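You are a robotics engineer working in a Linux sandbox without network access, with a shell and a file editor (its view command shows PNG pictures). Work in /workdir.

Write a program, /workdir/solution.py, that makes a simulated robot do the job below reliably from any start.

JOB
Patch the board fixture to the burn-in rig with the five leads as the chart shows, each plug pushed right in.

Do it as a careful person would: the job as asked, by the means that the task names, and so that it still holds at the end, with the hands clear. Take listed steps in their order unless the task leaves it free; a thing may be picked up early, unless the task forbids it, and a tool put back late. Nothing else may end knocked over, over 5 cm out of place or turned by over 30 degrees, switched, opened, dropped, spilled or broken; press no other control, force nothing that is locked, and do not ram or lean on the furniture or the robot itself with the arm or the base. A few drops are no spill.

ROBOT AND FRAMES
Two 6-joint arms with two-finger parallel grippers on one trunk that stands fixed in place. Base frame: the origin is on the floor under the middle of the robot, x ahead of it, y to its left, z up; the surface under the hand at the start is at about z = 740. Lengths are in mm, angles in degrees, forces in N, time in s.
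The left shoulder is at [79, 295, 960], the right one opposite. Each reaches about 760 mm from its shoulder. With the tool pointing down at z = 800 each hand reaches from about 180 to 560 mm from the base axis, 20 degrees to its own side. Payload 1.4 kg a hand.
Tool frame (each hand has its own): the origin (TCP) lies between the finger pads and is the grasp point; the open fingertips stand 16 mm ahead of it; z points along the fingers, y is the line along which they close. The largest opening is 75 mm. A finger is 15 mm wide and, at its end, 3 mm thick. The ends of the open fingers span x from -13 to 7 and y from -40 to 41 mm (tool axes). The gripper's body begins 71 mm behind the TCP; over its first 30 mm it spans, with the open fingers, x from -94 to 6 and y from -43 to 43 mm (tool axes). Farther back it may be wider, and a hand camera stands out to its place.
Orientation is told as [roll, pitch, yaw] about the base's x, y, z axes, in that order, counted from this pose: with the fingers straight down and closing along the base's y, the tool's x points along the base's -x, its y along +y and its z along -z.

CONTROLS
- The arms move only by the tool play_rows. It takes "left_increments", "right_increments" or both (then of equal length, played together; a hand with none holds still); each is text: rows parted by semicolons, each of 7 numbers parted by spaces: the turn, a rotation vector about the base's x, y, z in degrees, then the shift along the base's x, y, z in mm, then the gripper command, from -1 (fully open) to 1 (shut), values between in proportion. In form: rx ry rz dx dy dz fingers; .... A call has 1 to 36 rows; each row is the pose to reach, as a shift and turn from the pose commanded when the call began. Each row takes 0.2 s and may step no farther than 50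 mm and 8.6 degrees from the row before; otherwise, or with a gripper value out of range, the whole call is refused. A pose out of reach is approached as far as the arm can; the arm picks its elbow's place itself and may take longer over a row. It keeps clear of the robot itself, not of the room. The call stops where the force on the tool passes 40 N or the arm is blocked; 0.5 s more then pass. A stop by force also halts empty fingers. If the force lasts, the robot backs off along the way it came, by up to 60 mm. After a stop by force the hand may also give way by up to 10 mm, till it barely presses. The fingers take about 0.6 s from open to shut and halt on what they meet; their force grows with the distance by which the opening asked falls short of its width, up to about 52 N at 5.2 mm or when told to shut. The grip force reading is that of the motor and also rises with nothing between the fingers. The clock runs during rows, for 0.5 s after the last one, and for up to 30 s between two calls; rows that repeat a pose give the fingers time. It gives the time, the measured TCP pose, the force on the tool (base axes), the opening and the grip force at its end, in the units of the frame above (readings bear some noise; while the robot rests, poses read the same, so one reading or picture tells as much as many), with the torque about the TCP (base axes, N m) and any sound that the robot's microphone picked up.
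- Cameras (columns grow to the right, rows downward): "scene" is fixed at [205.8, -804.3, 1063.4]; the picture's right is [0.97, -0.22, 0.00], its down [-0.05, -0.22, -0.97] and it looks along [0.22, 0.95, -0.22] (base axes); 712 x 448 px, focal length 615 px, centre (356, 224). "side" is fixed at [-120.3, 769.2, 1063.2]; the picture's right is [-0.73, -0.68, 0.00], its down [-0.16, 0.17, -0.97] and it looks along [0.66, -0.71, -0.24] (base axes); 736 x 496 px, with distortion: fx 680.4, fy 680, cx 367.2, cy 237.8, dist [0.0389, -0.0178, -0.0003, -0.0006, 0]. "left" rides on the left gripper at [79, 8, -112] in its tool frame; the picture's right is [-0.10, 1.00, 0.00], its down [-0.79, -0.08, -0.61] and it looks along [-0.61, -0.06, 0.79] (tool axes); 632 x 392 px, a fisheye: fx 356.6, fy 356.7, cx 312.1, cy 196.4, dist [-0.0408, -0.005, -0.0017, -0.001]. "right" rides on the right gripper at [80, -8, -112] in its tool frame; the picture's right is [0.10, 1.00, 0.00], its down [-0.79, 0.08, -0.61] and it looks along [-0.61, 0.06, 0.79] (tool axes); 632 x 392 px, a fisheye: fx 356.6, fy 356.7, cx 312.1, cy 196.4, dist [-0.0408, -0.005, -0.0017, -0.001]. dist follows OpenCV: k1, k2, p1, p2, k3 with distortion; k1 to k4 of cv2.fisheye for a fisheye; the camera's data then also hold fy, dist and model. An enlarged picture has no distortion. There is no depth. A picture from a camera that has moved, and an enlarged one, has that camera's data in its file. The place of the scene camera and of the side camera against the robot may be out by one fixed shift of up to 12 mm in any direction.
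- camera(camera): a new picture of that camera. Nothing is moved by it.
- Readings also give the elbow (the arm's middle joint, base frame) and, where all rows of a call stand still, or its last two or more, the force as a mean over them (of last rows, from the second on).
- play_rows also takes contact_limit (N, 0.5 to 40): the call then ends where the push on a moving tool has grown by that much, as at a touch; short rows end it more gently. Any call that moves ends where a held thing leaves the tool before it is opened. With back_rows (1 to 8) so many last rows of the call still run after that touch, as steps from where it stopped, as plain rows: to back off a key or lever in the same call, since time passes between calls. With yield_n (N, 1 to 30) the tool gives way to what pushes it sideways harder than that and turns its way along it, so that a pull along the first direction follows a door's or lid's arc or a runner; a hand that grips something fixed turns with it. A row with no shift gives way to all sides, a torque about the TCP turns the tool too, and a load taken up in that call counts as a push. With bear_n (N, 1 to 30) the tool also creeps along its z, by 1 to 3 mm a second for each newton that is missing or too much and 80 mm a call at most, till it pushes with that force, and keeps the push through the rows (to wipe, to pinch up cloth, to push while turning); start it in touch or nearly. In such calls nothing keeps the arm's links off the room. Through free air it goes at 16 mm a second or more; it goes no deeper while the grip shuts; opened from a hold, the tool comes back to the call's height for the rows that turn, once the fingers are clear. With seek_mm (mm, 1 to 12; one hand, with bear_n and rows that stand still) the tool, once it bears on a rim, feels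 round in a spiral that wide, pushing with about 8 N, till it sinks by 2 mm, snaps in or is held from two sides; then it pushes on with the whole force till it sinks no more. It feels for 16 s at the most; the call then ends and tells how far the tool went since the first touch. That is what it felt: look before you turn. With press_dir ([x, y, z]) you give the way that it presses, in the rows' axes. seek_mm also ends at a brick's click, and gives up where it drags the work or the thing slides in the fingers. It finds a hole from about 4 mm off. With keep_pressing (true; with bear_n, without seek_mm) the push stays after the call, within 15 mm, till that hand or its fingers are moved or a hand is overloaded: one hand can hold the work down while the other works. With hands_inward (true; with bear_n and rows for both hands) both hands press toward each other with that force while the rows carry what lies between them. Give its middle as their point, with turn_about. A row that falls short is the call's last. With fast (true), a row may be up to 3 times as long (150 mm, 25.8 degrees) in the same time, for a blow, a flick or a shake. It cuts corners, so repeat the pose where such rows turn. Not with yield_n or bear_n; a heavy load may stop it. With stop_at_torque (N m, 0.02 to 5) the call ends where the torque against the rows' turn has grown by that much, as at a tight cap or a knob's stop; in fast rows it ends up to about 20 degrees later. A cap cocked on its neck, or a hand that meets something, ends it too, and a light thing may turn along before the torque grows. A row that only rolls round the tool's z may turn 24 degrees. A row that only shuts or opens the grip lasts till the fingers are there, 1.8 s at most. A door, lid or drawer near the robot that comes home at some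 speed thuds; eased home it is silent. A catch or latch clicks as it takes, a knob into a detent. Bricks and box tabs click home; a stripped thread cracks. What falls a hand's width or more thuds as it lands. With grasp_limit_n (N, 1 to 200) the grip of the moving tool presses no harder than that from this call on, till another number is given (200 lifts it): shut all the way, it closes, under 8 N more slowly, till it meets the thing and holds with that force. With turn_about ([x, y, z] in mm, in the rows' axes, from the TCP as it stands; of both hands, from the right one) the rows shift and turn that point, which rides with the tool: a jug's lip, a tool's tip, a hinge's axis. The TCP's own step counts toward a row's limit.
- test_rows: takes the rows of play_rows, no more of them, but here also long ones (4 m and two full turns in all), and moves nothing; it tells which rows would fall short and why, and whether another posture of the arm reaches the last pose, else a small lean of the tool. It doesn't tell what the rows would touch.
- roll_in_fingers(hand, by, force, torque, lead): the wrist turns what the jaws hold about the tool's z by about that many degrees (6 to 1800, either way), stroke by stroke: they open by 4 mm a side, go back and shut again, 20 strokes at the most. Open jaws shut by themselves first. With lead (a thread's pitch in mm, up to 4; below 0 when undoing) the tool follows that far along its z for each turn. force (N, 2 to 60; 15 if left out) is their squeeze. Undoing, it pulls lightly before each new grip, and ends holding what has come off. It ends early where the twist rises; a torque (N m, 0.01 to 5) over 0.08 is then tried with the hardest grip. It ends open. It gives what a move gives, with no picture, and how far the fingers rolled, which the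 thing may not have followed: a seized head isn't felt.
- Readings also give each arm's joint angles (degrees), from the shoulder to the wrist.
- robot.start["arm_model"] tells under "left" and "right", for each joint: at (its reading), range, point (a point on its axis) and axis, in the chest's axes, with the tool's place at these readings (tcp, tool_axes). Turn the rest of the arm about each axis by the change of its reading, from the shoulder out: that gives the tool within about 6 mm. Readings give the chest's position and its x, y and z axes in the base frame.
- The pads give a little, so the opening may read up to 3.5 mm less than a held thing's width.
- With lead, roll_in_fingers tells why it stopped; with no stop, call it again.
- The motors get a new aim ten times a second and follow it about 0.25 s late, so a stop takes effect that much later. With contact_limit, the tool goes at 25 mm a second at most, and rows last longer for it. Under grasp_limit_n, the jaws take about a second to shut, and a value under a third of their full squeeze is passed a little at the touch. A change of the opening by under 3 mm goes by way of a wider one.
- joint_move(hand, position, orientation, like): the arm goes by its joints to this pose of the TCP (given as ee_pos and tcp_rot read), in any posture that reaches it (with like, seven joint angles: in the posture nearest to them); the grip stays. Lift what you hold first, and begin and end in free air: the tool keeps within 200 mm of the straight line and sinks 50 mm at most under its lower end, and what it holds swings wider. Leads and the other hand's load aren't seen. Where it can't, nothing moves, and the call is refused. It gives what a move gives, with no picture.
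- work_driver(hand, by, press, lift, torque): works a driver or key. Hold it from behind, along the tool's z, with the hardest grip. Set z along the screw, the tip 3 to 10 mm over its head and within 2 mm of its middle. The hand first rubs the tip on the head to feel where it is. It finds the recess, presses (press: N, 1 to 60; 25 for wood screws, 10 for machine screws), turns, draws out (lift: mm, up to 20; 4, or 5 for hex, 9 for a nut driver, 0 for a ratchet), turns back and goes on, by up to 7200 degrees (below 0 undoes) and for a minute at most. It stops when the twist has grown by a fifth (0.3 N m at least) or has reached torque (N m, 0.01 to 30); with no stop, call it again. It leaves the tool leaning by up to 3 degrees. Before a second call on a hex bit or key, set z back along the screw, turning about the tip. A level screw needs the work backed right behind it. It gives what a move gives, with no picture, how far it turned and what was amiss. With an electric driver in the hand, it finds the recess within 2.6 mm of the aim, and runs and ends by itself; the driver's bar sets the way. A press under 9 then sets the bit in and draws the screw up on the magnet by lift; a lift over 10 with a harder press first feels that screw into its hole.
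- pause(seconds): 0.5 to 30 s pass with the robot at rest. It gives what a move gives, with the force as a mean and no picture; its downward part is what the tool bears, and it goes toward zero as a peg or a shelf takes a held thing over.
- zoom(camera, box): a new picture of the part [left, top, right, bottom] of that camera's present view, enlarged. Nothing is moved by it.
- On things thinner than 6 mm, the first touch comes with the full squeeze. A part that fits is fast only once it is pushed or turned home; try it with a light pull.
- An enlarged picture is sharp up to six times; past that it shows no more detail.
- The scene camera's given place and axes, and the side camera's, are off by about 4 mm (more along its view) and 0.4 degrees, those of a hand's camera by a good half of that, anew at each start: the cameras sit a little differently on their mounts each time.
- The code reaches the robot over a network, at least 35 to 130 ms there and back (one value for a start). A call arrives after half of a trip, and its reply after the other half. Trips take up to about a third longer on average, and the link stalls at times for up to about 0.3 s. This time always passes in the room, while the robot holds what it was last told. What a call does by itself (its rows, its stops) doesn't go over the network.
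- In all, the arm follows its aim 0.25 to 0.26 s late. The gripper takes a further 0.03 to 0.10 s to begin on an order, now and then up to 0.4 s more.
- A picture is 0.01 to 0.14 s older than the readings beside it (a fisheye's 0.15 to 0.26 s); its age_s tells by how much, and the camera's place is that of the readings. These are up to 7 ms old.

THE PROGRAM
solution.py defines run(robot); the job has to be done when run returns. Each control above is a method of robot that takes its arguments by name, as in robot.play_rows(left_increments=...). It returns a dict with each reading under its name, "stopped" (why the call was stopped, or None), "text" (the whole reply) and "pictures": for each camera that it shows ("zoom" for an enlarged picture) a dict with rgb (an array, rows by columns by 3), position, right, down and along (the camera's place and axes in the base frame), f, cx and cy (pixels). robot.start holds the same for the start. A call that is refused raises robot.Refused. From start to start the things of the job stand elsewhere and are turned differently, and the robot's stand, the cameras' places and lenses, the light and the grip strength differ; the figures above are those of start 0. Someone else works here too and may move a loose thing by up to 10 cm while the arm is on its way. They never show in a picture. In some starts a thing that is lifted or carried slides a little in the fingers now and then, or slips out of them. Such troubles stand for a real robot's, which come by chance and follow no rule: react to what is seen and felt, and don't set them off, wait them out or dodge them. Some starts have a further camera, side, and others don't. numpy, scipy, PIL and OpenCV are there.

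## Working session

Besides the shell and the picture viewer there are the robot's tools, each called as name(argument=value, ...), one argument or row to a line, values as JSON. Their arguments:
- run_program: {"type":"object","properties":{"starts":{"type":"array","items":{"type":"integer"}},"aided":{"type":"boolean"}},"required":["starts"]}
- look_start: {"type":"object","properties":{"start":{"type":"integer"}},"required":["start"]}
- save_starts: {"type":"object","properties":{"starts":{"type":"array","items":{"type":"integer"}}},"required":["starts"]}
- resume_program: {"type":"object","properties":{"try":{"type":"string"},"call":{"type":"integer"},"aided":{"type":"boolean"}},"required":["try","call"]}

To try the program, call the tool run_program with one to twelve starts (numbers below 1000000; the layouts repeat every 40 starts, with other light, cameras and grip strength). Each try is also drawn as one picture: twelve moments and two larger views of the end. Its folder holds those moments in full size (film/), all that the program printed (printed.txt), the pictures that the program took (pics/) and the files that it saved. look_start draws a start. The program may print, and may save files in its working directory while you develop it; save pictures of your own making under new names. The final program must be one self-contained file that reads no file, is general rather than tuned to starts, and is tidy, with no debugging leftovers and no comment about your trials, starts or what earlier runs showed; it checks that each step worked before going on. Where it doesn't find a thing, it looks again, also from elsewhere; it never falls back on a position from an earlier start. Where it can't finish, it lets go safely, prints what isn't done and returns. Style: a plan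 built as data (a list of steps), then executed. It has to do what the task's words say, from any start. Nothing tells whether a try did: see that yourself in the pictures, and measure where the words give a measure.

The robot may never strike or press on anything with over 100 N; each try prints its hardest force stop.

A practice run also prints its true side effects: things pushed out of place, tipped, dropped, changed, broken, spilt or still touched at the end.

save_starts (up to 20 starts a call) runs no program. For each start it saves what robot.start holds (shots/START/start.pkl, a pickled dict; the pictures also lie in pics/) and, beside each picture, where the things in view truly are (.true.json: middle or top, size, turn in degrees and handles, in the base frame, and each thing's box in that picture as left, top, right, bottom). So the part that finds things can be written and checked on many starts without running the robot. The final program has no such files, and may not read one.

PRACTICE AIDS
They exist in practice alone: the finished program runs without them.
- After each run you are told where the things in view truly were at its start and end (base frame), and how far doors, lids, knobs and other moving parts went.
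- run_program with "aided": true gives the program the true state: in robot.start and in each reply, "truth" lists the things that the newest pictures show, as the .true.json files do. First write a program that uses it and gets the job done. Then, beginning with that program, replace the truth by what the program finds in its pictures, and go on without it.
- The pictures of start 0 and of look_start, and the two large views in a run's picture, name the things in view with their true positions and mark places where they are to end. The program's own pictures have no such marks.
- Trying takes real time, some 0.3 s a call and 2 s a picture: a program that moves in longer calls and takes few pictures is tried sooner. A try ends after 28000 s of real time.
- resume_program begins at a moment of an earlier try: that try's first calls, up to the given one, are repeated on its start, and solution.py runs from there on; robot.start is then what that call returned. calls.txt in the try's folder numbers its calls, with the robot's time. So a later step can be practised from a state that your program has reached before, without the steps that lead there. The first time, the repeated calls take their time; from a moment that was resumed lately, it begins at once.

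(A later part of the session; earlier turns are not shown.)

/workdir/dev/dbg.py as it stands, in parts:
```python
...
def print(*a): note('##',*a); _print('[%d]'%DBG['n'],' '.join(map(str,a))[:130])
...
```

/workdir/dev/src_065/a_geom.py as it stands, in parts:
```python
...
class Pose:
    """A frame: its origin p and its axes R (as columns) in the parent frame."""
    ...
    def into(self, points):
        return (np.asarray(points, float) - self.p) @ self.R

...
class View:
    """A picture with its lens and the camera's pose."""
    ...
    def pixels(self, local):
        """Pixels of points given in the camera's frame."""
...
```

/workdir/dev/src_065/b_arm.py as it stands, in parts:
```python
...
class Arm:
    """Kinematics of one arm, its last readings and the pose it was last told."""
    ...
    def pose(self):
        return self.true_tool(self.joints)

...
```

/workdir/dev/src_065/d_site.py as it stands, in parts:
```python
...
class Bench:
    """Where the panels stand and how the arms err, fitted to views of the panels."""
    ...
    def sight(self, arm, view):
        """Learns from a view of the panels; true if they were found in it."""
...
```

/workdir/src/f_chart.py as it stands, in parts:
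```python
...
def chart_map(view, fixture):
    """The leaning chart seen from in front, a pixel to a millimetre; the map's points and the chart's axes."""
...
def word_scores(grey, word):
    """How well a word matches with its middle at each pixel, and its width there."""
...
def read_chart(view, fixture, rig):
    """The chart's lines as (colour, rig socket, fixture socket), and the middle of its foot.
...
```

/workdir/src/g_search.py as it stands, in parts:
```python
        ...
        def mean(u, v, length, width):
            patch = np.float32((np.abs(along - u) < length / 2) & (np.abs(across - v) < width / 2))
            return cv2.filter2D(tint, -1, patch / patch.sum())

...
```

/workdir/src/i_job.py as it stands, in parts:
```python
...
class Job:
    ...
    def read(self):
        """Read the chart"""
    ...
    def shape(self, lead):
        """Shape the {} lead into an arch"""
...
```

```bash
cd /workdir; ls runs/067_start38/pics | grep png | tr '\n' ' '; echo; cat runs/067_start39/printed.txt | cut -c1-170 | head -30; cat dev/v2.py; cat dev/dbg.py | head -80
```

```text
000_left.png 000_right.png 000_scene.png 000_side.png 002_left.png 003_right.png 006_left.png 009_zoom.png 012_zoom.png 014_zoom.png 017_zoom.png 019_zoom.png 022_zoom.png 026_zoom.png 029_zoom.png 031_zoom.png 034_zoom.png 037_right.png 039_zoom.png 042_zoom.png 045_zoom.png 049_left.png 052_left.png 056_right.png 059_right.png 063_left.png 066_left.png 070_right.png 073_right.png 077_left.png 080_left.png 084_right.png 086_right.png 096_left.png 099_left.png 102_right.png 105_right.png 108_left.png 111_left.png 114_right.png 117_right.png 120_left.png 123_left.png 126_right.png 129_right.png 138_left.png 140_left.png 144_right.png 146_right.png 150_left.png 152_left.png 155_right.png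 158_right.png 161_left.png 164_left.png 167_right.png 169_right.png 
Take the plugs of the white lead in both hands: the plug is not where it should be
Pick up the red lead: the right hand cannot reach [336. -34. 764.]
Take the plugs of the red lead in both hands: stopped in row 16 (right hand): the arm was blocked; the commanded pose is now the measured one
Take the plugs of the red lead in both hands: stopped in row 14 (right hand): the arm was blocked; the commanded pose is now the measured one
Take the plugs of the red lead in both hands: stopped in row 14 (right hand): the arm was blocked; the commanded pose is now the measured one
Put down what is still held of the red lead: right hand out of reach, approached as far as the arm can
Put down what is still held of the red lead: stopped in row 6 (right hand): the force on the tool passed its limit at 40 N (the readings are from after the stop); the com
Pick up the red lead: the fingers missed the plug
Take the plugs of the red lead in both hands: stopped in row 17 (right hand): the arm was blocked; the commanded pose is now the measured one
Take the plugs of the red lead in both hands: stopped in row 14 (right hand): the arm was blocked; the commanded pose is now the measured one
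Take the plugs of the red lead in both hands: stopped in row 14 (right hand): the arm was blocked; the commanded pose is now the measured one
Put down what is still held of the red lead: stopped in row 17 (right hand): the force on the tool passed its limit at 40 N (the readings are from after the stop); the co
Put down what is still held of the red lead: stopped in row 6 (right hand): the arm was blocked; the commanded pose is now the measured one
Pick up the red lead: the fingers missed the plug
Pick up the red lead: the red plug is no longer there
Take the plugs of the red lead in both hands: the hanging plug was not found
Take the plugs of the red lead in both hands: the hanging plug was not found
Pick up the white lead: the plug is not where it should be
Pick up the white lead: the plug is not where it should be
Pick up the white lead: the plug is not where it should be
Pick up the white lead: the plug is not where it should be
Pick up the white lead: the plug is not where it should be
Pick up the white lead: the plug is not where it should be
Pick up the white lead: the plug is not where it should be
Pick up the white lead: the plug is not where it should be
Pick up the red lead: the fingers missed the plug
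Pick up the red lead: the red plug is no longer there
Take the plugs of the red lead in both hands: the hanging plug was not found
Take the plugs of the red lead in both hands: the hanging plug was not found
Pick up the red lead: the fingers missed the plug
from ld import *
run=sys.argv[1]; ns=[int(x) for x in sys.argv[2].split(',')] if ',' in sys.argv[2] else range(*[int(x) for x in sys.argv[2].split(':')]); cols=int(sys.argv[3]) if len(sys.argv)>3 else 4; h=int(sys.argv[4]) if len(sys.argv)>4 else 300
st,log,pics=loadrun(run); N=[e[1] for e in log if e[0]=='pic']
S=[(n,p) for n,p in zip(N,pics) if n in ns]; ims=[cv2.imread(p['file']) for n,p in S]
ims=[cv2.resize(i,None,fx=h/i.shape[0],fy=h/i.shape[0],interpolation=cv2.INTER_AREA) for i in ims]
rows=[]; row=[]
for (n,p),i in zip(S,ims):
    cv2.putText(i,'%d %s'%(n,p['tag']),(4,15),0,.5,(0,255,255),2)
    if sum(j.shape[1] for j in row)+i.shape[1]>cols*h: rows.append(np.hstack(row)); row=[]
    row.append(i)
rows.append(np.hstack(row)); w=max(r.shape[1] for r in rows)
cv2.imwrite('../pics/m.png',np.vstack([np.pad(r,((0,0),(0,w-r.shape[1]),(0,0))) for r in rows]))
import pickle,functools,traceback
np.set_printoptions(precision=1,suppress=True,linewidth=200)
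LOG=[]; DBG={'tag':None,'truth':None,'n':0}; TXT=[]
def note(*a): TXT.append('%4d '%DBG['n']+' '.join(str(x) for x in a))
_call,_pic=Body.call,Body.picture
def call(s,control,**kw):
    r=_call(s,control,**kw); DBG['n']+=1
    LOG.append(('move',{a.name:a.aim.copy() for a in s.arms},{k:v for k,v in r.items() if k not in('pictures','text')}))
    odd=[(k,r[k]) for k in r if 'reach' in k or 'short' in k or 'heard' in k]
    if r['stopped'] or odd: note('  STOP',r['stopped'],odd)
    return r
def picture(s,name,box=None):
    r=s.robot.camera(camera=name) if box is None else s.robot.zoom(camera=name,box=box)
    DBG['truth']=r.get('truth'); DBG['n']+=1
    LOG.append(('pic',DBG['n'],name,DBG['tag'],{a.name:dict(q=a.joints.copy(),tool=(a.pose.p,a.pose.R),cam=((a.pose@a.mount).p,(a.pose@a.mount).R),mount=(a.mount.p,a.mount.R),width=a.width,aim=a.aim.copy(),errors=a.errors.copy(),plug=a.plug and (a.plug.p,a.plug.R)) for a in s.arms},r.get('truth')))
    return r['pictures'][name if box is None else 'zoom']
Body.call,Body.picture=call,picture
def desc(H): return H and '%s a%.0f s%.0f r%.0f'%(H.p,np.degrees(np.arctan2(H.R[0,2],H.R[2,2])),np.degrees(H.R[1,2]),(np.degrees(np.arctan2(H.R[1,0],H.R[1,1]))+45)%90-45)
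def tnear(p):
    L=[t for t in DBG['truth'] or [] if 'plug' in t['name']]
    if not L: return ''
    t=min(L,key=lambda t:norm(t['centre']-p)); return 'T:%s %s t%s'%(t['name'][:3],np.array(t['centre'])-p,t['tilt'])
def hook(owner,name,after=None,before=None,tag=None):
    f=getattr(owner,name) if owner else globals()[name]
    @functools.wraps(f)
    def g(*a,**k):
        old=DBG['tag']
        if tag: DBG['tag']=tag
        if before: before(*a,**k)
        try: r=f(*a,**k)
        finally: DBG['tag']=old
        if after: after(r,*a,**k)
        return r
    setattr(owner,name,g) if owner else globals().update({name:g})
hook(None,'best_fit',lambda r,*a,**k:DBG.update(fit='sh%.2f sc%.2f'%r[1:]))
hook(None,'fit_plug',lambda r,*a,**k:DBG.update(ps=r[1]))
hook(None,'track',lambda r,*a,**k:DBG.update(tr=r[0],trm=max(r[0],DBG.get('trm',0))))
hook(Job,'survey',lambda r,j:note('fix',j.bench.fixture.pose.p,'%.1f'%heading(j.bench.fixture.pose.R[:,0]),[j.bench.count(a) for a in j.arms]),tag='survey')
hook(Job,'read',lambda r,j:note('chart',[(l.colour,*l.sockets.values()) for l in j.leads],j.bench.chart.p,'%.0f'%heading(j.bench.chart.R[:,0])),tag='chart')
hook(Job,'plugs_in_sight',tag='search')
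hook(Job,'sight_lying',lambda r,j,a,p,c,reach,*x:note(' lying',reach,r and r[0].p,r and '%.0f dip%.0f q%.2f'%(heading(r[0].R[:,2]),np.degrees(r[0].R[2,2]),r[1]),DBG['fit'],tnear((r[0] if r else p).p)),tag='lying')
hook(Job,'choose_grasp',lambda r,*a:r and note(' grasp',r[0].name,r[1].p,r[2]))
hook(Job,'sight_standing',lambda r,j,a,p,reach,*x:note(' standing',reach,r[0].p,r[0].p-p.p,'tilt',np.degrees(np.arcsin(r[0].R[:2,2])),DBG['fit'],tnear(r[0].p)),tag='standing')
hook(Job,'take_standing',before=lambda j,a,p,*l:note(' take yaw %.0f'%heading(-p.R[:,0]),'tilt %.0f az %.0f'%(np.degrees(np.arccos(-p.R[2,2])),heading(p.R[:,2]))))
hook(Job,'handier_place',lambda r,j,a,p,g:note(' tow',p.p,'%.0f'%heading(p.R[:,2]),'->',r and r.p,r and '%.0f'%heading(r.R[:,2])))
hook(Job,'close_on',lambda r,j,a,p,*x:note(' held',a.name,a.width,desc(a.plug),'from',desc(p),DBG['fit']),tag='held')
hook(Insertion,'measure',lambda r,s,*a,**k:note('  tip',r,'tr%.2f ps%.2f'%(DBG.pop('trm',0),DBG['ps']),desc(s.arm.plug),'F',s.arm.force@s.axes,tnear(s.socket+12*UP)),before=lambda *a,**k:DBG.pop('trm',0),tag='insert')
hook(Job,'inspect',tag='inspect')
hook(Panel,'bareness',lambda r,*a:note(' bare tr%.2f'%DBG['tr'],(r*100).astype(int)))
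hook(Insertion,'rake',before=lambda s,side:note(' RAKE',side))
def ckpt(name):
    def before(j,*a):
        if a and len(getattr(a[0],'seated',()))==2: return
        vs,j.views=j.views,[]
        note(name.upper(),*[l.colour for l in a if hasattr(l,'colour')])
        rb,j.body.robot=j.body.robot,None; CK[DBG['n']]=pickle.dumps(j); j.body.robot=rb; DBG['job']=j; j.views=vs
    return before
CK={}
import sys,types
_m=sys.modules['ckmod']=types.ModuleType('ckmod')
for _c in (Job,Lead,Body,Arm,Bench,Panel,Pose,View): _c.__module__='ckmod'; setattr(_m,_c.__name__,_c)
for n in ('survey','fetch','share','shape','connect_rig','connect_fixture','recover','unplug','hang'): hook(Job,n,before=ckpt(n))
_print=print
def print(*a): note('##',*a); _print('[%d]'%DBG['n'],' '.join(map(str,a))[:130])
_run=run
RESUME=None
class Halt(BaseException): pass
def verdict(robot,j):
    T={}
    for c in ('scene','left','right'):
        for t in robot.camera(camera=c).get('truth') or []:
            if 'plug' in t['name']: T[t['name'],tuple(t['centre'])]=t
    if not T: return
    S=[(e,i,p.socket(i)) for e,p in j.panels.items() for i in range(p.count)]
    C=np.array([k[1] for k in T]); near=lambda c:min(S,key=lambda s:norm((s[2]-c)[:2]))
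    off=np.median([near(c)[2]-c for c in C],axis=0); out=[]
    want={'red':(6,4),'black':(4,2),'yellow':(2,3),'blue':(3,0),'white':(0,1)}
    for (n,c),t in sorted(T.items()):
        e,i,p=near(c+off); ok=want[n[:-5]][e=='fixture']==i and norm((p-c-off)[:2])<8 and c[2]<(809.5 if e=='rig' else 784.5) and c[2]>780 and t['tilt']<6
        if not ok: out.append('%s %s%d %s t%d'%(n[:3],e[0],i,np.array(c),t['tilt']))
```

View /workdir/runs/067_start39/film.png

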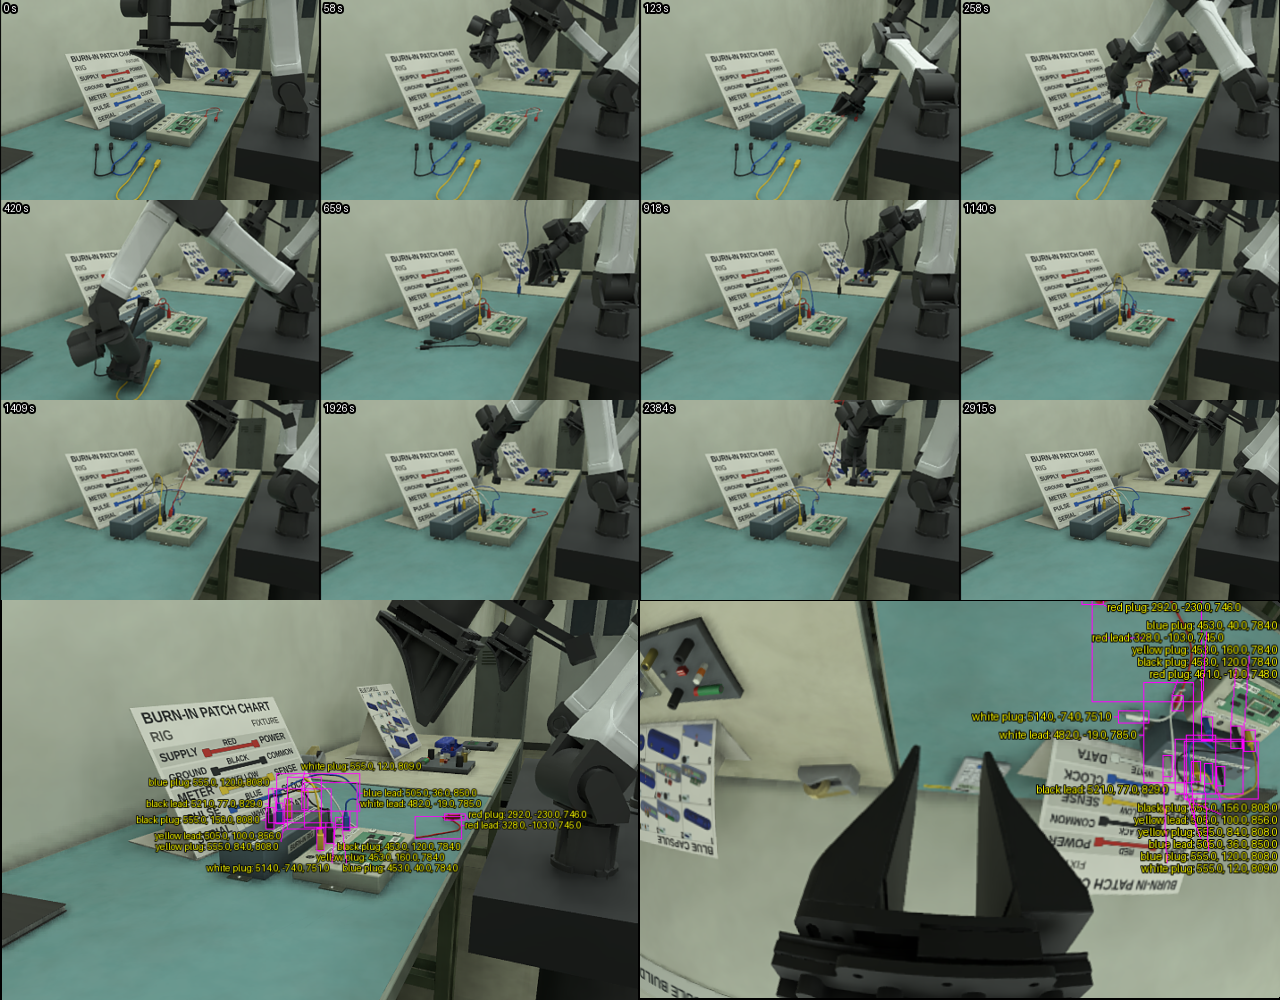

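```bash
cd /workdir; cat > dev/mont.py <<'E'
import sys,cv2,glob,numpy as np
run=sys.argv[1]; sel=sys.argv[2]; cols=int(sys.argv[3]); h=int(sys.argv[4])
fs=sorted(glob.glob(f'/workdir/runs/{run}/pics/*.png'),key=lambda f:int(f.split('/')[-1].split('_')[0]))
num=lambda f:int(f.split('/')[-1].split('_')[0])
if ':' in sel: a,b=map(int,sel.split(':')); fs=[f for f in fs if a<=num(f)<b]
else: S=set(map(int,sel.split(','))); fs=[f for f in fs if num(f) in S]
rows=[];row=[]
for f in fs:
    i=cv2.imread(f); i=cv2.resize(i,None,fx=h/i.shape[0],fy=h/i.shape[0],interpolation=cv2.INTER_AREA)
    cv2.putText(i,f.split('/')[-1][:-4],(4,15),0,.5,(0,255,255),2)
    if row and sum(j.shape[1] for j in row)+i.shape[1]>cols*h: rows.append(np.hstack(row)); row=[]
    row.append(i)
rows.append(np.hstack(row)); w=max(r.shape[1] for r in rows)
cv2.imwrite('/workdir/pics/m.png',np.vstack([np.pad(r,((0,0),(0,w-r.shape[1]),(0,0))) for r in rows]))
E
python dev/mont.py 067_start38 6,9,12,26,29,37,49,52,56,59,63,70 5 300; head -c 1500 runs/067_start38/calls.txt; cat runs/067_start38/pics/049_left.json; ls runs/067_start38
```

```text
1 4.3 s play_rows
2 4.4 s camera
3 4.5 s camera
4 8.8 s play_rows
5 8.9 s camera
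6 16.5 s play_rows
7 16.6 s zoom
8 21.5 s play_rows
9 21.7 s zoom
10 24.9 s play_rows
11 25.0 s zoom
12 29.7 s play_rows
13 29.8 s zoom
14 32.1 s play_rows
15 32.2 s zoom
16 35.5 s play_rows
17 35.6 s zoom
18 40.3 s play_rows
19 44.6 s play_rows
20 44.7 s zoom
21 51.7 s play_rows
22 51.8 s zoom
23 56.6 s play_rows
24 56.7 s zoom
25 60.0 s play_rows
26 60.1 s zoom
27 65.0 s play_rows
28 65.2 s camera
29 67.8 s play_rows
30 67.9 s zoom
31 72.6 s play_rows
32 72.7 s zoom
33 77.7 s play_rows
34 77.8 s zoom
35 82.6 s play_rows
36 86.8 s play_rows
37 87.0 s camera
38 95.7 s play_rows
39 95.8 s camera
40 104.0 s play_rows
41 107.0 s play_rows
42 107.1 s camera
43 115.0 s play_rows
44 115.1 s camera
45 122.9 s play_rows
46 126.2 s play_rows
47 126.3 s camera
48 134.1 s play_rows
49 134.2 s camera
50 142.2 s play_rows
51 146.4 s play_rows
52 146.5 s camera
53 154.6 s play_rows
54 154.7 s camera
55 163.5 s play_rows
56 167.8 s play_rows
57 167.9 s camera
58 175.7 s play_rows
59 175.8 s camera
60 183.8 s play_rows
61 186.6 s play_rows
62 186.7 s camera
63 195.1 s play_rows
64 195.2 s camera
65 201.8 s play_rows
66 203.7 s play_rows
67 204.9 s play_rows
68 206.7 s play_rows
69 207.9 s play_rows
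70 213.0 s play_rows
71 217.3 s play_rows
72 217.5 s camera
73 226.1 s play_rows
74 226.2 s camera
75 234.0 s play_rows
76 237.0 s play_rows
77 237.1 s camera
78 244.9 s play_rows
79 245.1 s camera
80 253.8 s play_row{"position": [279.7, 89.8, 1105.8], "right": [0.2892, 0.7753, -0.5614], "down": [0.4286, 0.4196, 0.8002], "along": [0.856, -0.472, -0.2109], "f": 356.6, "cx": 312.1, "cy": 196.4, "fy": 356.7, "dist": [-0.0408, -0.005, -0.0017, -0.001], "model": "fisheye", "age_s": 0.187}calls.txt
film
film.png
pics
printed.txt
solution.py
```

View /workdir/pics/m.png

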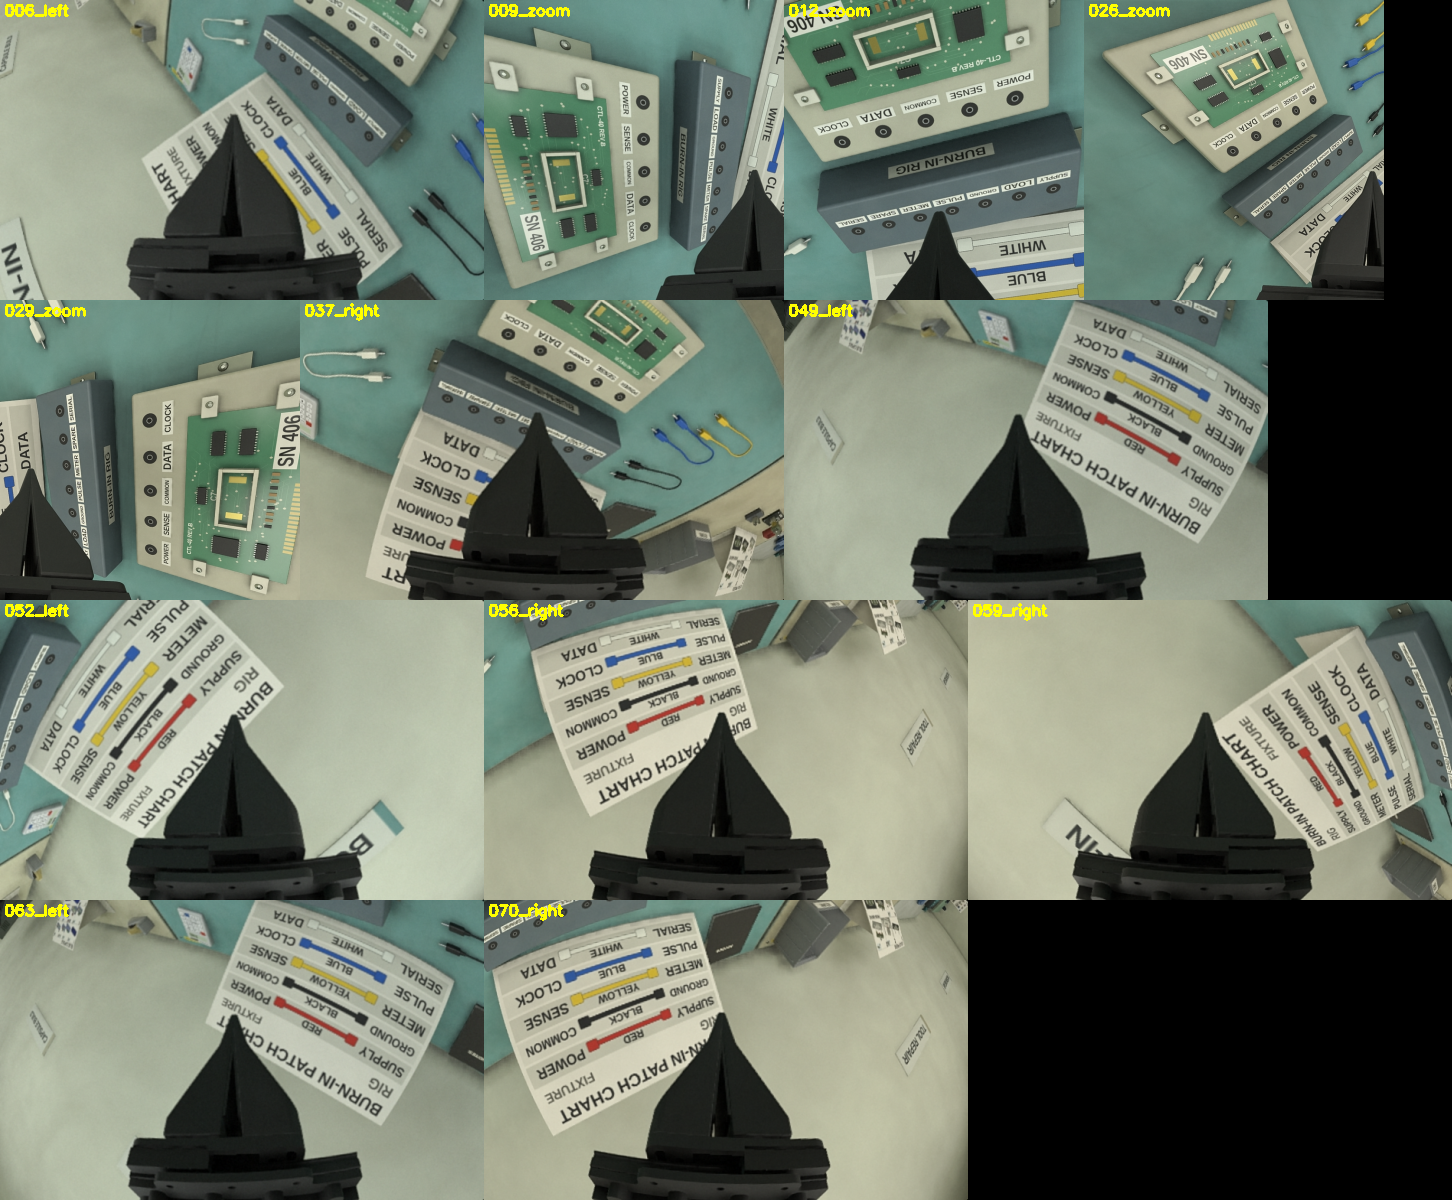

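```bash
cd /workdir; cat src/b_arm.py | sed -n 1,290p
```

```text
# ---------------------------------------------------------------- arms

JOINT_STIFFNESS = np.array([80.0, 80.0, 80.0, 10.0, 10.0, 10.0])   # N m per radian
SHAKE = np.array([0.45, 0.75, -0.95, 1.1, -0.85, 0.7])             # degrees lost to friction
WIDE_OPEN, NARROWEST_HOLD = 75.0, 9.3
STAND_FRONT, STAND_TOP = 160.0, 885.0
# Points of the gripper's body, of the wrist and of the camera, in the tool.
HAND_POINTS = np.array([[x, y, -71] for x in (6, -44, -94) for y in (-43, 0, 43)]
                       + [[x, y, -190] for x in (0, -88) for y in (-40, 40)]
                       + [[x, y, z] for x in (65, 92) for y in (-20, 20) for z in (-100, -125)]
                       + [[x, y, -20] for x in (6, -32) for y in (-24, 24)])


class Arm:
    """Kinematics of one arm, its last readings and the pose it was last told."""

    REAL_JOINTS = [0, 1, 3, 4, 5, 6]
    # Errors in degrees: six joint offsets, and sag per N m of the large and the wrist joints.
    ERROR_PRIOR = np.r_[np.zeros(6), 0.1, 0.3]
    ERROR_SPREAD = np.r_[[2.5] * 6, 0.04, 0.15]

    def __init__(self, start, name):
        model = start["arm_model"][name]
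        chest = Pose(start["chest position"], np.array(start["chest axes"]).T)
        self.name, self.side = name, 1 if name == "left" else -1
        self.zero = np.array(model["at"])[self.REAL_JOINTS]
        self.limits = np.array(model["range"])[self.REAL_JOINTS]
        self.points = chest.out(model["point"])[self.REAL_JOINTS]
        self.axes = unit(np.array(model["axis"])[self.REAL_JOINTS] @ chest.R.T)
        tool_axes = Rotation.from_matrix(np.array(model["tool_axes"]).T).as_matrix()
        self.home = chest @ Pose(model["tcp"], tool_axes)
        self.wrist = self.home.into(self.points[5]) * [1, 1, 0] + self.home.into(self.points[4]) * UP
        self.limits[2, 0] += 18     # keeps the elbow from stretching out
        self.read(start)
        self.aim, self.opening = self.joints, WIDE_OPEN
        self.fisheye = View(start["pictures"][name])
        self.mount = self.told_mount = self.told.inverse() @ self.fisheye.told
        self.errors, self.droop = self.ERROR_PRIOR.copy(), np.zeros(6)
        self.plug = None    # the pose in the tool of the plug that the hand holds
        self.misses = 0     # how often it has failed to go in with this grip

    def read(self, reply):
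        turn = Rotation.from_euler("xyz", reply[self.name + "_tcp_rot"], degrees=True)
        self.told = Pose(reply[self.name + "_ee_pos"], turn.as_matrix() @ TOOL_DOWN)
        self.joints = self.solve(self.told, np.array(reply[self.name + "_joint angles"])[self.REAL_JOINTS])[0]
        self.width = reply[self.name + "_width"]
        self.force = np.array(reply.get(self.name + "_mean force", reply[self.name + "_ft_force"]))

    def chain(self, joints):
        """The tool's pose, and a point and the axis of each joint."""
        R, t, points, axes = np.eye(3), np.zeros(3), [], []
        for point, axis, angle in zip(self.points, self.axes, joints - self.zero):
            points.append(R @ point + t)
            axes.append(R @ axis)
            R = R @ rot(axis * angle)
            t = points[-1] - R @ point
        return Pose(t, R) @ self.home, np.array(points), np.array(axes)

    def tool(self, joints):
        return self.chain(joints)[0]

    def margin(self, joints):
        return min((joints - self.limits[:, 0]).min(), (self.limits[:, 1] - joints).min())

    def solve(self, pose, joints=None):
        """Joint angles for a pose and the room left to the nearest limit (below 0: no reach)."""
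        if joints is None:
            yaw = heading(pose.out(self.wrist) - self.points[0])
            pitch, swing, roll = Rotation.from_matrix(rot([0, 0, -yaw]) @ pose.R @ TOOL_DOWN).as_euler("YXZ", True)
            joints = [-self.side * yaw, 20, 100, wrap(pitch + 60), 90 + self.side * swing, self.side * roll]
        joints = np.array(joints, float)
        for _ in range(40):
            tool, points, axes = self.chain(joints)
            miss = np.r_[pose.p - tool.p, 200 * np.radians(unrot(pose.R @ tool.R.T))]
            if norm(miss) < 0.03:
                return joints, self.margin(joints)
            jac = np.c_[np.cross(axes, tool.p - points), 200 * axes].T
            step = np.degrees(np.linalg.solve(jac.T @ jac + 30 * np.eye(6), jac.T @ miss))
            joints += step * min(1, 25 / max(np.abs(step).max(), 1e-9))
        return joints, -norm(miss)

    def weight_torques(self, joints):
        """Rough torques of the links' weight, in two columns: large joints and wrist joints."""
        tool, points, axes = self.chain(joints)
        loads = ((1, 14, points[1:3].mean(0)), (2, 10, points[2:4].mean(0)), (4, 7, points[4]),
                 (5, 9, tool.out([-44, 0, -110])))
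        torques = np.zeros(6)
        for last, weight, centre in loads:
            torques[:last + 1] -= weight * np.cross(axes, centre - points)[:last + 1, 2] / 1000
        return torques[:, None] * np.repeat(np.eye(2), 3, 0)

    def bend(self, joints):
        """How far the joints truly stand from their readings."""
        return self.errors[:6] + self.weight_torques(joints) @ self.errors[6:]

    def true_tool(self, joints):
        return self.tool(joints + self.bend(joints))

    def room(self, pose):
        """With the tool truly at this pose: the degrees left to the joints' limits, or the mm to the robot's stand."""
        joints, room = self.solve(pose)
        if room < -5:
            return room
        joints = joints - self.bend(joints)
        x, _, z = self.tool(joints).out(HAND_POINTS).T
        return min(self.margin(joints), np.maximum(x - STAND_FRONT, z - STAND_TOP).min())

    def reach(self, pose, near):
        """The aim at which the tool truly rests at this pose."""
        joints, room = self.solve(pose, near)
        aim = joints - self.bend(joints) - self.droop
        if room < -5 or self.margin(aim) < 0:
            raise Trouble(f"the {self.name} hand cannot reach {pose.p.round()}")
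        return aim

    def roughly(self, pose):
        """An aim for a pose in free air, drawn in and turned as far as the joints need to be at ease."""
        inward = unit((self.points[0] - pose.p) * [1, 1, 0])
        for distance in range(0, 240, 12):
            joints = self.solve(pose.moved(distance * inward))[0]
            aim = joints - self.bend(joints) - self.droop
            if aim[2] > self.limits[2, 0] + 12:
                return np.clip(aim, self.limits[:, 0] + 6, self.limits[:, 1] - 6)
        raise Trouble(f"the {self.name} hand cannot reach {pose.p.round()}")

    @property
    def pose(self):
        return self.true_tool(self.joints)

    @property
    def aimed(self):
        return self.true_tool(self.aim + self.droop)

    def gripper(self):
        """Corners, in the tool, of convex pieces that cover the fingers and the gripper's body."""
        tip = np.array([[6, 0, 17], [6, 4, 17], [-13, 0, 17], [6, 10, -14], [-30, 0, -14]])
        root = np.array([[6, 0, -14], [6, 10, -14], [-30, 0, -14], [6, 32, -71], [-94, 0, -71]])
        body = np.array([[x, y, z] for x in (8, -94) for y in (-46, 46) for z in (-66, -80)])
        return [(part + [0, self.width / 2, 0]) * [1, s, 1] for part in (tip, root) for s in (1, -1)] + [body]

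    def pushing(self, joints, point, force):
        """The aim at which the soft joints make a point of the tool exert a force."""
        tool, points, axes = self.chain(joints)
        torques = np.cross(axes, tool.out(point) - points) @ force / 1000
        return joints + np.degrees(torques / JOINT_STIFFNESS)


class Body:
    """Moves the arms along joint paths and takes pictures."""

    def __init__(self, robot):
        self.robot, self.heard = robot, ""
        self.arms = [Arm(robot.start, name) for name in HANDS]

    def other(self, arm):
        return self.arms[arm is self.arms[0]]

    def _rows(self, before, after):
        """Splits a step of both arms' joints till it fits into rows."""
        for arm, a, b in zip(self.arms, before, after):
            start, end = arm.tool(a), arm.tool(b)
            if norm(end.p - start.p) > 47 or norm(unrot(end.R @ start.R.T)) > 8 or norm(b - a) > 12:
                middle = (before + after) / 2
                return self._rows(before, middle) + self._rows(middle, after)
        return [after]

    def play(self, paths, pressing=False):
        """Plays joint paths {arm: [joints, ...]} together; an arm that is pressing may end up blocked."""
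        count = max(len(path) for path in paths.values())
        full = [[arm.aim] + list(paths.get(arm, [])) for arm in self.arms]
        steps = np.array([path + path[-1:] * (count + 1 - len(path)) for path in full]).swapaxes(0, 1)
        rows = [row for a, b in zip(steps, steps[1:]) for row in self._rows(a, b)]
        for first in range(0, len(rows), 36):
            texts = {}
            for i, arm in enumerate(self.arms):
                if arm in paths:
                    base, lines = arm.tool(arm.aim), []
                    for row in rows[first:first + 36]:
                        arm.aim, tool = row[i], arm.tool(row[i])
                        numbers = (*unrot(tool.R @ base.R.T), *(tool.p - base.p), 1 - 2 * arm.opening / WIDE_OPEN)
                        lines.append(" ".join(f"{n:.3f}" for n in numbers))
                    texts[arm.name + "_increments"] = ";".join(lines)
            reply = self.call("play_rows", **texts)
            stopped = reply["stopped"] or next((key for key in reply if "out of reach" in key), None)
            for arm in self.arms:
                if stopped:
                    arm.aim = arm.joints
                if arm.plug and arm.width < NARROWEST_HOLD:
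                    arm.plug, stopped = None, f"the {arm.name} hand lost its plug"
            if stopped and pressing and "blocked" in stopped:
                return
            if stopped:
                raise Trouble(stopped)

    def call(self, control, **arguments):
        reply = getattr(self.robot, control)(**arguments)
        for arm in self.arms:
            arm.read(reply)
        self.heard += str(reply.get("heard", ""))
        return reply

    @staticmethod
    def settling(joints, size=1.0):
        """A dying shake that works the joints' friction off."""
        return Body.shaken([joints] * 10, size * np.linspace(1.3, 0.7, 10)) + [joints, joints]

    @staticmethod
    def shaken(path, sizes):
        swings = np.array(path) + np.outer(sizes * (-1) ** np.arange(len(path)), SHAKE)
        return list(np.repeat(swings, 2, 0))

    @staticmethod
    def line(arm, *poses, step=30.0):
        """The joint path along straight lines from the present aim through the poses."""
        start, joints, path = arm.aimed, arm.aim, []
        for pose in poses:
            count = int(start.distance(pose) / step) + 1
            for k in range(count):
                joints = arm.reach(start.toward(pose, (k + 1) / count), joints)
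                path.append(joints)
            start = pose
        return path

    def move(self, arm, *poses, step=30.0, settle=False):
        path = self.line(arm, *poses, step=step)
        self.play({arm: path + (self.settling(path[-1]) if settle else path[-1:])})
        if settle:
            arm.droop += 0.45 * (np.clip(arm.joints - arm.aim, -0.8, 0.8) - arm.droop)

    def find_aims(self):
        """Learns anew which poses the resting arms have been told, as a call that fell short leaves that unsure."""
        self.play({arm: self.settling(arm.aim) for arm in self.arms})
        for arm in self.arms:
            arm.aim = arm.joints - arm.droop

    def creep(self, arm, pose):
        """Goes a short way slowly, shaking the friction off all along."""
        path = self.line(arm, pose, step=3)
        self.play({arm: self.shaken(path, 0.9) + self.settling(path[-1], 0.85)[8:]})

    def travel(self, *stations):
        """Takes the hands through free air by their joints, to each station {arm: pose} in turn."""
        paths = {arm: [arm.aim] for station in stations for arm in station}
        for station in stations + ({}, {}):
            for arm, path in paths.items():
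                path.append(arm.roughly(station[arm]) if arm in station else path[-1])
        self.play({arm: path[1:] for arm, path in paths.items()})

    def together(self, *stations, step=30.0):
        """Takes both hands along straight lines to each station {arm: pose} in turn."""
        paths, starts = {arm: [arm.aim] for arm in self.arms}, {arm: arm.aimed for arm in self.arms}
        for goals in stations:
            count = int(max(starts[arm].distance(goals[arm]) for arm in goals) / step) + 1
            for k, arm in itertools.product(range(count), self.arms):
                paths[arm].append(arm.reach(starts[arm].toward(goals[arm], (k + 1) / count), paths[arm][-1]))
            starts = goals
        self.play({arm: path[1:] + path[-1:] for arm, path in paths.items()})

    def fingers(self, arm, opening):
        arm.opening, arm.plug, arm.misses = opening, None, 0
        self.play({arm: [arm.aim] * 5})

    def picture(self, name, box=None):
        if box is None:
            return self.robot.camera(camera=name)["pictures"][name]
        return self.robot.zoom(camera=name, box=box)["pictures"]["zoom"]

    def look(self, arm, points=None):
        """A picture of the hand's camera, enlarged round these points if there are any."""
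        box, frame = None, arm.fisheye.size
        if points is not None:
            pixels = np.clip(arm.fisheye.pixels((arm.pose @ arm.mount).into(points)), 0, frame)
            half = max(np.ptp(pixels, axis=0).max() / 2, 40)
            if half < 165:
                middle = np.clip((pixels.max(0) + pixels.min(0)) / 2, half, frame - half)
                box = [int(edge) for edge in (*(middle - half), *(middle + half))]
        view = View(self.picture(arm.name, box))
        arm.joints = arm.solve(view.told @ arm.told_mount.inverse(), arm.joints)[0]
        view.pose = arm.pose @ arm.mount
        for part in arm.gripper():
            corners = view.pixels(arm.mount.into(part)).astype(np.int32)
            cv2.fillConvexPoly(view.clear, cv2.convexHull(corners), 0)
        return view
```

```bash
cd /workdir; sed -n 30,160p src/a_geom.py; grep -n "def note_labels" -B3 -A32 src/c_board.py; cat src/g_search.py
```

```text
def unit(vector):
    vector = np.asarray(vector, float)
    return vector / np.maximum(np.linalg.norm(vector, axis=-1, keepdims=True), 1e-9)


def norm(vector):
    return float(np.linalg.norm(vector))


def wrap(angle):
    return (angle + 180.0) % 360.0 - 180.0


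def heading(vector):
    return float(np.degrees(np.arctan2(vector[1], vector[0])))


def level(yaw):
    return rot([0, 0, yaw])[:, 0]


def slanted(yaw, slant):
    """Tool axes with the fingers raised by slant from straight down toward yaw."""
    return rot([0, 0, yaw]) @ rot([0, -slant, 0]) @ TOOL_DOWN


class Pose:
    """A frame: its origin p and its axes R (as columns) in the parent frame."""

    def __init__(self, p=(0, 0, 0), R=np.eye(3)):
        self.p, self.R = np.array(p, float), np.array(R, float)

    def __matmul__(self, other):
        return Pose(self.p + self.R @ other.p, self.R @ other.R)

    def inverse(self):
        return Pose(-self.R.T @ self.p, self.R.T)

    def out(self, points):
        return np.asarray(points, float) @ self.R.T + self.p

    def into(self, points):
        return (np.asarray(points, float) - self.p) @ self.R

    def moved(self, shift, turn=(0, 0, 0)):
        return Pose(self.p + shift, rot(turn) @ self.R)

    def toward(self, other, share):
        return self.moved(share * (other.p - self.p), share * unrot(other.R @ self.R.T))

    def distance(self, other):
        """The length of the way to another pose, a degree of turn counting as 4.5 mm."""
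        return max(norm(other.p - self.p), 4.5 * norm(unrot(other.R @ self.R.T)))


class View:
    """A picture with its lens and the camera's pose."""

    def __init__(self, picture):
        axes = np.array([picture["right"], picture["down"], picture["along"]], float).T
        self.told = self.pose = Pose(picture["position"], Rotation.from_matrix(axes).as_matrix())
        self.focal = np.array([picture["f"], picture.get("fy", picture["f"])], float)
        self.centre = np.array([picture["cx"], picture["cy"]], float)
        self.dist = np.array(picture["dist"], float) if picture.get("model") == "fisheye" else None
        self.rgb = np.ascontiguousarray(picture["rgb"])
        self.size = np.array(self.rgb.shape[1::-1])
        self.clear = np.ones(self.rgb.shape[:2], np.uint8)      # 0 where the gripper is in the way

    def _bend(self, angle):
        return 1 + sum(k * angle ** (2 * i + 2) for i, k in enumerate(self.dist))

    def pixels(self, local):
        """Pixels of points given in the camera's frame."""
        flat, depth = local[..., :2], local[..., 2:]
        if self.dist is None:
            return flat / np.maximum(depth, 1e-3) * self.focal + self.centre
        radius = np.maximum(np.linalg.norm(flat, axis=-1, keepdims=True), 1e-9)
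        angle = np.minimum(np.arctan2(radius, depth), 1.5)
        return flat / radius * angle * self._bend(angle) * self.focal + self.centre

    def project(self, points):
        return self.pixels(self.pose.into(points))

    def rays(self, pixels):
        """Unit directions of pixels in the camera's frame."""
        flat = (np.asarray(pixels, float) - self.centre) / self.focal
        if self.dist is None:
            return unit(np.concatenate([flat, np.ones_like(flat[..., :1])], -1))
        angle = radius = np.linalg.norm(flat, axis=-1, keepdims=True)
        for _ in range(6):
            angle = radius / self._bend(angle)
        return np.concatenate([unit(flat) * np.sin(angle), np.cos(angle)], -1)

    def on_height(self, pixels, z):
        ray = self.rays(pixels) @ self.pose.R.T
        return self.pose.p + ray * (z - self.pose.p[2]) / np.minimum(ray[..., 2:], -1e-3)

    def inside(self, pixels, margin=2):
        return ((pixels > margin) & (pixels < self.size - margin)).all(-1)

    def shows(self, pixels, margin=2):
        columns, rows = np.moveaxis(np.clip(pixels, 0, self.size - 1).astype(int), -1, 0)
        return self.inside(pixels, margin) & (self.clear[rows, columns] > 0)

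    def smooth(self, sigma):
        return cv2.GaussianBlur(self.rgb.astype(np.float32), (0, 0), sigma)

    def burnt(self, pixels):
        """Whether the picture is burnt out to plain white at these pixels."""
        return sample(self.smooth(1.0), pixels).mean(-1) > 245

    def flattened(self, plane, rows, columns):
        """The picture as a map of a frame's x-y plane, where it shows that, and the map's points."""
        grid = np.meshgrid(rows, columns, [0.0], indexing="ij")
        points = plane.out(np.stack(grid, -1)[:, :, 0])
        pixels = self.project(points)
        visible = self.shows(pixels) & (self.pose.into(points)[..., 2] > 20)
        return sample(self.smooth(0.5), pixels), visible, points


def sample(image, pixels):
    """Values of an image at fractional pixels."""
    pixels = np.asarray(pixels, np.float32) - 0.5
    grid = pixels.reshape(-1, pixels.shape[-2], 2)
    values = cv2.remap(image, grid, None, cv2.INTER_LINEAR, borderMode=cv2.BORDER_REPLICATE)
    return values.reshape(pixels.shape[:-1] + image.shape[2:])


92-    def socket(self, index):
93-        return self.pose.out(self.sockets[index])
94-
95:    def note_labels(self, view):
96-        """Keeps the sharpest picture so far of the word on each label."""
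97-        for k, socket in enumerate(self.sockets):
98-            label = self.pose @ Pose(socket + [self.LABEL_AT, 0, 0], rot([0, 0, 180]))
99-            image, visible, points = view.flattened(label, np.arange(-4.2, 4.3, 0.2), np.arange(-15.8, 15.9, 0.2))
100-            corners = view.project(points[[0, 0, -1], [0, -1, 0]])
101-            legibility = norm(corners[1] - corners[0]) * norm(corners[2] - corners[0]) * visible.all()
102-            legibility *= 1.01 - (image.max(-1) > 252).mean()
103-            if legibility > self.legibility[k]:
104-                grey = image.mean(-1)
105-                rows, columns = np.nonzero(grey < np.percentile(grey, [3, 90]).mean())
106-                self.words[k] = grey[max(rows.min() - 3, 0):rows.max() + 4, max(columns.min() - 2, 0):columns.max() + 3]
107-                self.legibility[k] = legibility
108-
109-    def bareness(self, view):
110-        """How well each socket matches the looks of an empty one: a dark disc with a bright ring round the hole."""
111-        steps = np.arange(-10, 10.1, 0.5)
112-        radii = np.hypot(*np.meshgrid(steps, steps))
113-        empty = cv2.GaussianBlur(np.float32((radii > self.DISC) | (np.abs(radii - self.RING) < 0.5)), (0, 0), 1.2)
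114-        images = (view.flattened(self.pose @ Pose(socket), steps, steps)[0].mean(-1) for socket in self.sockets)
115-        return np.array([np.corrcoef(image[radii < 10], empty[radii < 10])[0, 1] for image in images])
116-
117-    def outline(self, view, pose):
118-        """Pixels and outward normals of discs and labels, with the panel at pose in the camera."""
119-        pixels = view.pixels(pose.out(self.points))
120-        along = view.pixels(pose.out(self.points + 0.1 * np.cross(UP, self.normals))) - pixels
121-        return pixels, unit(along[:, ::-1] * [-1, 1])
122-
123-
124-def outlines(view, panels, poses):
125-    return [np.vstack(part) for part in zip(*(p.outline(view, pose) for p, pose in zip(panels, poses)))]
126-
127-
# ---------------------------------------------------------------- finding plugs that lie about

# How each colour stands out, as weights of the logarithms of red, green and blue.
TINTS = {"red": (1, -1, 0), "yellow": (0.5, 0.3, -0.8), "blue": (-0.3, -0.9, 1.2),
         "white": (0.5, 0.2, 0.3), "black": (-0.2, -0.5, -0.3)}


def lying(point, yaw):
    return Pose(point, plug_axes(level(yaw), UP))


def plug_colour(view, pose):
    """The colour of a lying plug at this pose in the camera."""
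    image, ring = view.smooth(0.6), circle(24)[:, [0, 2, 1]] * [22, 0, 36]
    body, ground = (sample(image, view.pixels(pose.out(p))) for p in (np.outer(np.linspace(-12, 8, 9), UP), ring))
    return colour_name(np.median(body, axis=0), np.median(ground.max(1)))


def plug_blobs(view, colour, bench, near, count=12):
    """Spots of a plug's size and colour as (pixel, yaw)."""
    step = 2.0
    image, visible, points = view.flattened(Pose((TABLE + 10) * UP), np.arange(150, 820, step),
                                            np.arange(-540, 540, step))
    centre, radius = (view.pose.p, 620) if near is None else (near, 150)
    visible &= np.linalg.norm(points - centre, axis=-1) < radius
    for share in (0, 0.15, 0.3):
        visible &= ~bench.in_chart(points + share * (view.pose.p - points))
    tint, scores = np.log(image + 15) @ np.float32(TINTS[colour]), []
    grid = np.stack(np.mgrid[-14:15, -14:15], -1) * step
    for yaw in range(0, 180, 15):
        along, across = grid @ level(yaw)[:2], grid @ level(yaw + 90)[:2]

        def mean(u, v, length, width):
            patch = np.float32((np.abs(along - u) < length / 2) & (np.abs(across - v) < width / 2))
            return cv2.filter2D(tint, -1, patch / patch.sum())

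        body = np.min([mean(u, v, 12, 5) for u in (-6, 6) for v in (-2.5, 2.5)], axis=0)
        flanks = [mean(0, v, 26, 4) for v in (-11, 11)] + [mean(u, 0, 6, 16) for u in (-22, 22)]
        scores.append(body - np.sort(flanks, axis=0)[2:].mean(0))
    score = np.max(scores, axis=0) * ndimage.minimum_filter(visible, 7)
    peaks = np.argwhere((score == ndimage.maximum_filter(score, 11)) & (score > 0.05))
    peaks = sorted(map(tuple, peaks), key=lambda peak: -score[peak])[:count]
    return [(view.project(points[peak]), 15 * np.argmax([s[peak] for s in scores])) for peak in peaks]


def clutter(views, points):
    """The share of the mat round each point that the views don't show to be bare."""
    spots = points[:, None] * [1, 1, 0] + TABLE * UP + np.vstack([r * circle(r) for r in range(8, 44, 4)])
    shares = np.full(spots.shape[:2], 0.2)
    for view in views:
        edges = np.hypot(*np.gradient(np.log(view.smooth(1.2) + 20), axis=(0, 1))).max(-1)
        pixels = view.project(spots)
        shares = np.where(view.shows(pixels), sample(edges, pixels) > 0.03, shares)
    return shares.mean(1)


def plug_guesses(view, colour, bench, near=None):
    """Likely poses of lying plugs of a colour, the likeliest first."""
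    guesses = []
    for pixel, yaw in plug_blobs(view, colour, bench, near):
        point = view.on_height(pixel, bench.height(view.on_height(pixel, FIXTURE_TOP + Plug.HALF)) + Plug.HALF)
        poses = [view.pose.inverse() @ lying(point, yaw + end + turn)
                 for end in (0, 180) for turn in (-10, -5, 0, 5, 10)]
        score, pose = match_plug(view, poses, 6)[0]
        if score > 0.36 and plug_colour(view, pose) == colour:
            guesses.append((score, view.pose @ pose))
    return [pose for _, pose in sorted(guesses, key=lambda guess: -guess[0])]
```

```bash
cd /workdir; cat > dev/t38.py <<'E'
import sys,json,glob; sys.path.insert(0,'/workdir')
import importlib.util
src=''.join(open(f).read() for f in sorted(glob.glob('/workdir/src/[a-y]_*.py')))
exec(compile(src,'sol','exec'))
np.set_printoptions(precision=2,suppress=True,linewidth=200)
from PIL import Image
def load(f):
    d=json.load(open(f[:-4]+'.json')); d['rgb']=np.array(Image.open(f).convert('RGB')); return View(d)
class A: pass
def gripper(width):
    a=A(); a.width=width; return Arm.gripper(a)
def prep(run,verbose=False):
    fs=sorted(glob.glob(f'/workdir/runs/{run}/pics/*.png'),key=lambda f:int(f.split('/')[-1].split('_')[0]))
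    calls=[l.split() for l in open(f'/workdir/runs/{run}/calls.txt')]
    fs=[f for f in fs if not f.split('/')[-1].startswith('000')][2:18]
    b=A(); b.arms=[]; bench=Bench(b); bench.note=lambda *a:None; bench.refit=lambda:None
    charts=[]
    mounts={s:Pose([79.5,8*s,-112],Rotation.from_matrix(np.array([[-.1*s,1,0],[-.79,-.08*s,-.61],[-.61,-.06*s,.79]]).T).as_matrix()) for s in (1,-1)}
    side=1; fix=None
    for f in fs:
        v=load(f); name=f.split('/')[-1]
        if 'left' in name: side=1
        elif 'right' in name: side=-1
        else: side=1 if len([g for g in fs if g<=f])<=7 else -1
        for part in gripper(0):
            cv2.fillConvexPoly(v.clear,cv2.convexHull(v.pixels(mounts[side].into(part)).astype(np.int32)),0)
        if v.pose.R[2,2]>-0.42 and v.dist is not None and bench.fixture.pose: charts.append((name,v)); continue
        old=[p.legibility.copy() for p in bench.panels]
        ok=bench.sight(None,v)
        if verbose: print(name,ok,[np.nonzero(np.array(p.legibility)!=o)[0].tolist() for p,o in zip(bench.panels,old)])
    return bench,charts
def words(bench):
    ims=[np.pad(w,((0,46-w.shape[0]),(0,164-w.shape[1]))) for p in bench.panels for w in p.words]
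    return np.vstack([np.hstack(ims[:6]),np.hstack(ims[6:])])
if __name__=='__main__':
    bench,charts=prep(sys.argv[1],True)
    out=[words(bench)]
    for name,v in charts:
        image,points,foot=chart_map(v,bench.fixture.pose); grey=cv2.GaussianBlur(image.mean(-1),(0,0),0.8)
        print(name,[np.array([word_scores(grey,w)[0].max() for w in p.words]) for p in bench.panels],(read_chart(v,*bench.panels) or [None])[0])
    out.append(np.pad(grey,((0,0),(0,984-grey.shape[1]))))
    cv2.imwrite('/workdir/pics/m.png',np.vstack(out))
E
time python dev/t38.py 067_start38
```

```text
006_left.png False [[], []]
009_zoom.png False [[], []]
012_zoom.png False [[], []]
014_zoom.png True [[0, 1, 2, 3, 4], [0, 1, 2, 3, 4, 5, 6]]
017_zoom.png True [[0, 1, 2, 3], [0, 3, 4, 5, 6]]
019_zoom.png True [[2, 3], [2, 3, 4, 5, 6]]
022_zoom.png True [[4], [1]]
026_zoom.png True [[], []]
029_zoom.png True [[0], [0, 1]]
031_zoom.png True [[], []]
034_zoom.png True [[], [0]]
037_right.png True [[], []]
039_zoom.png True [[0], [0, 1]]
042_zoom.png True [[], []]
045_zoom.png True [[], []]
049_left.png [array([0.91, 0.93, 0.91, 0.91, 0.86], dtype=float32), array([0.91, 0.63, 0.96, 0.94, 0.94, 0.58, 0.89], dtype=float32)] [('blue', 3, 0), ('white', 0, 1), ('black', 4, 2), ('yellow', 2, 3), ('red', 6, 4)][ WARN:0@14.995] global loadsave.cpp:1063 imwrite_ Unsupported depth image for selected encoder is fallbacked to CV_8U.

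real	0m15.203s
user	0m14.842s
sys	0m0.544s
```

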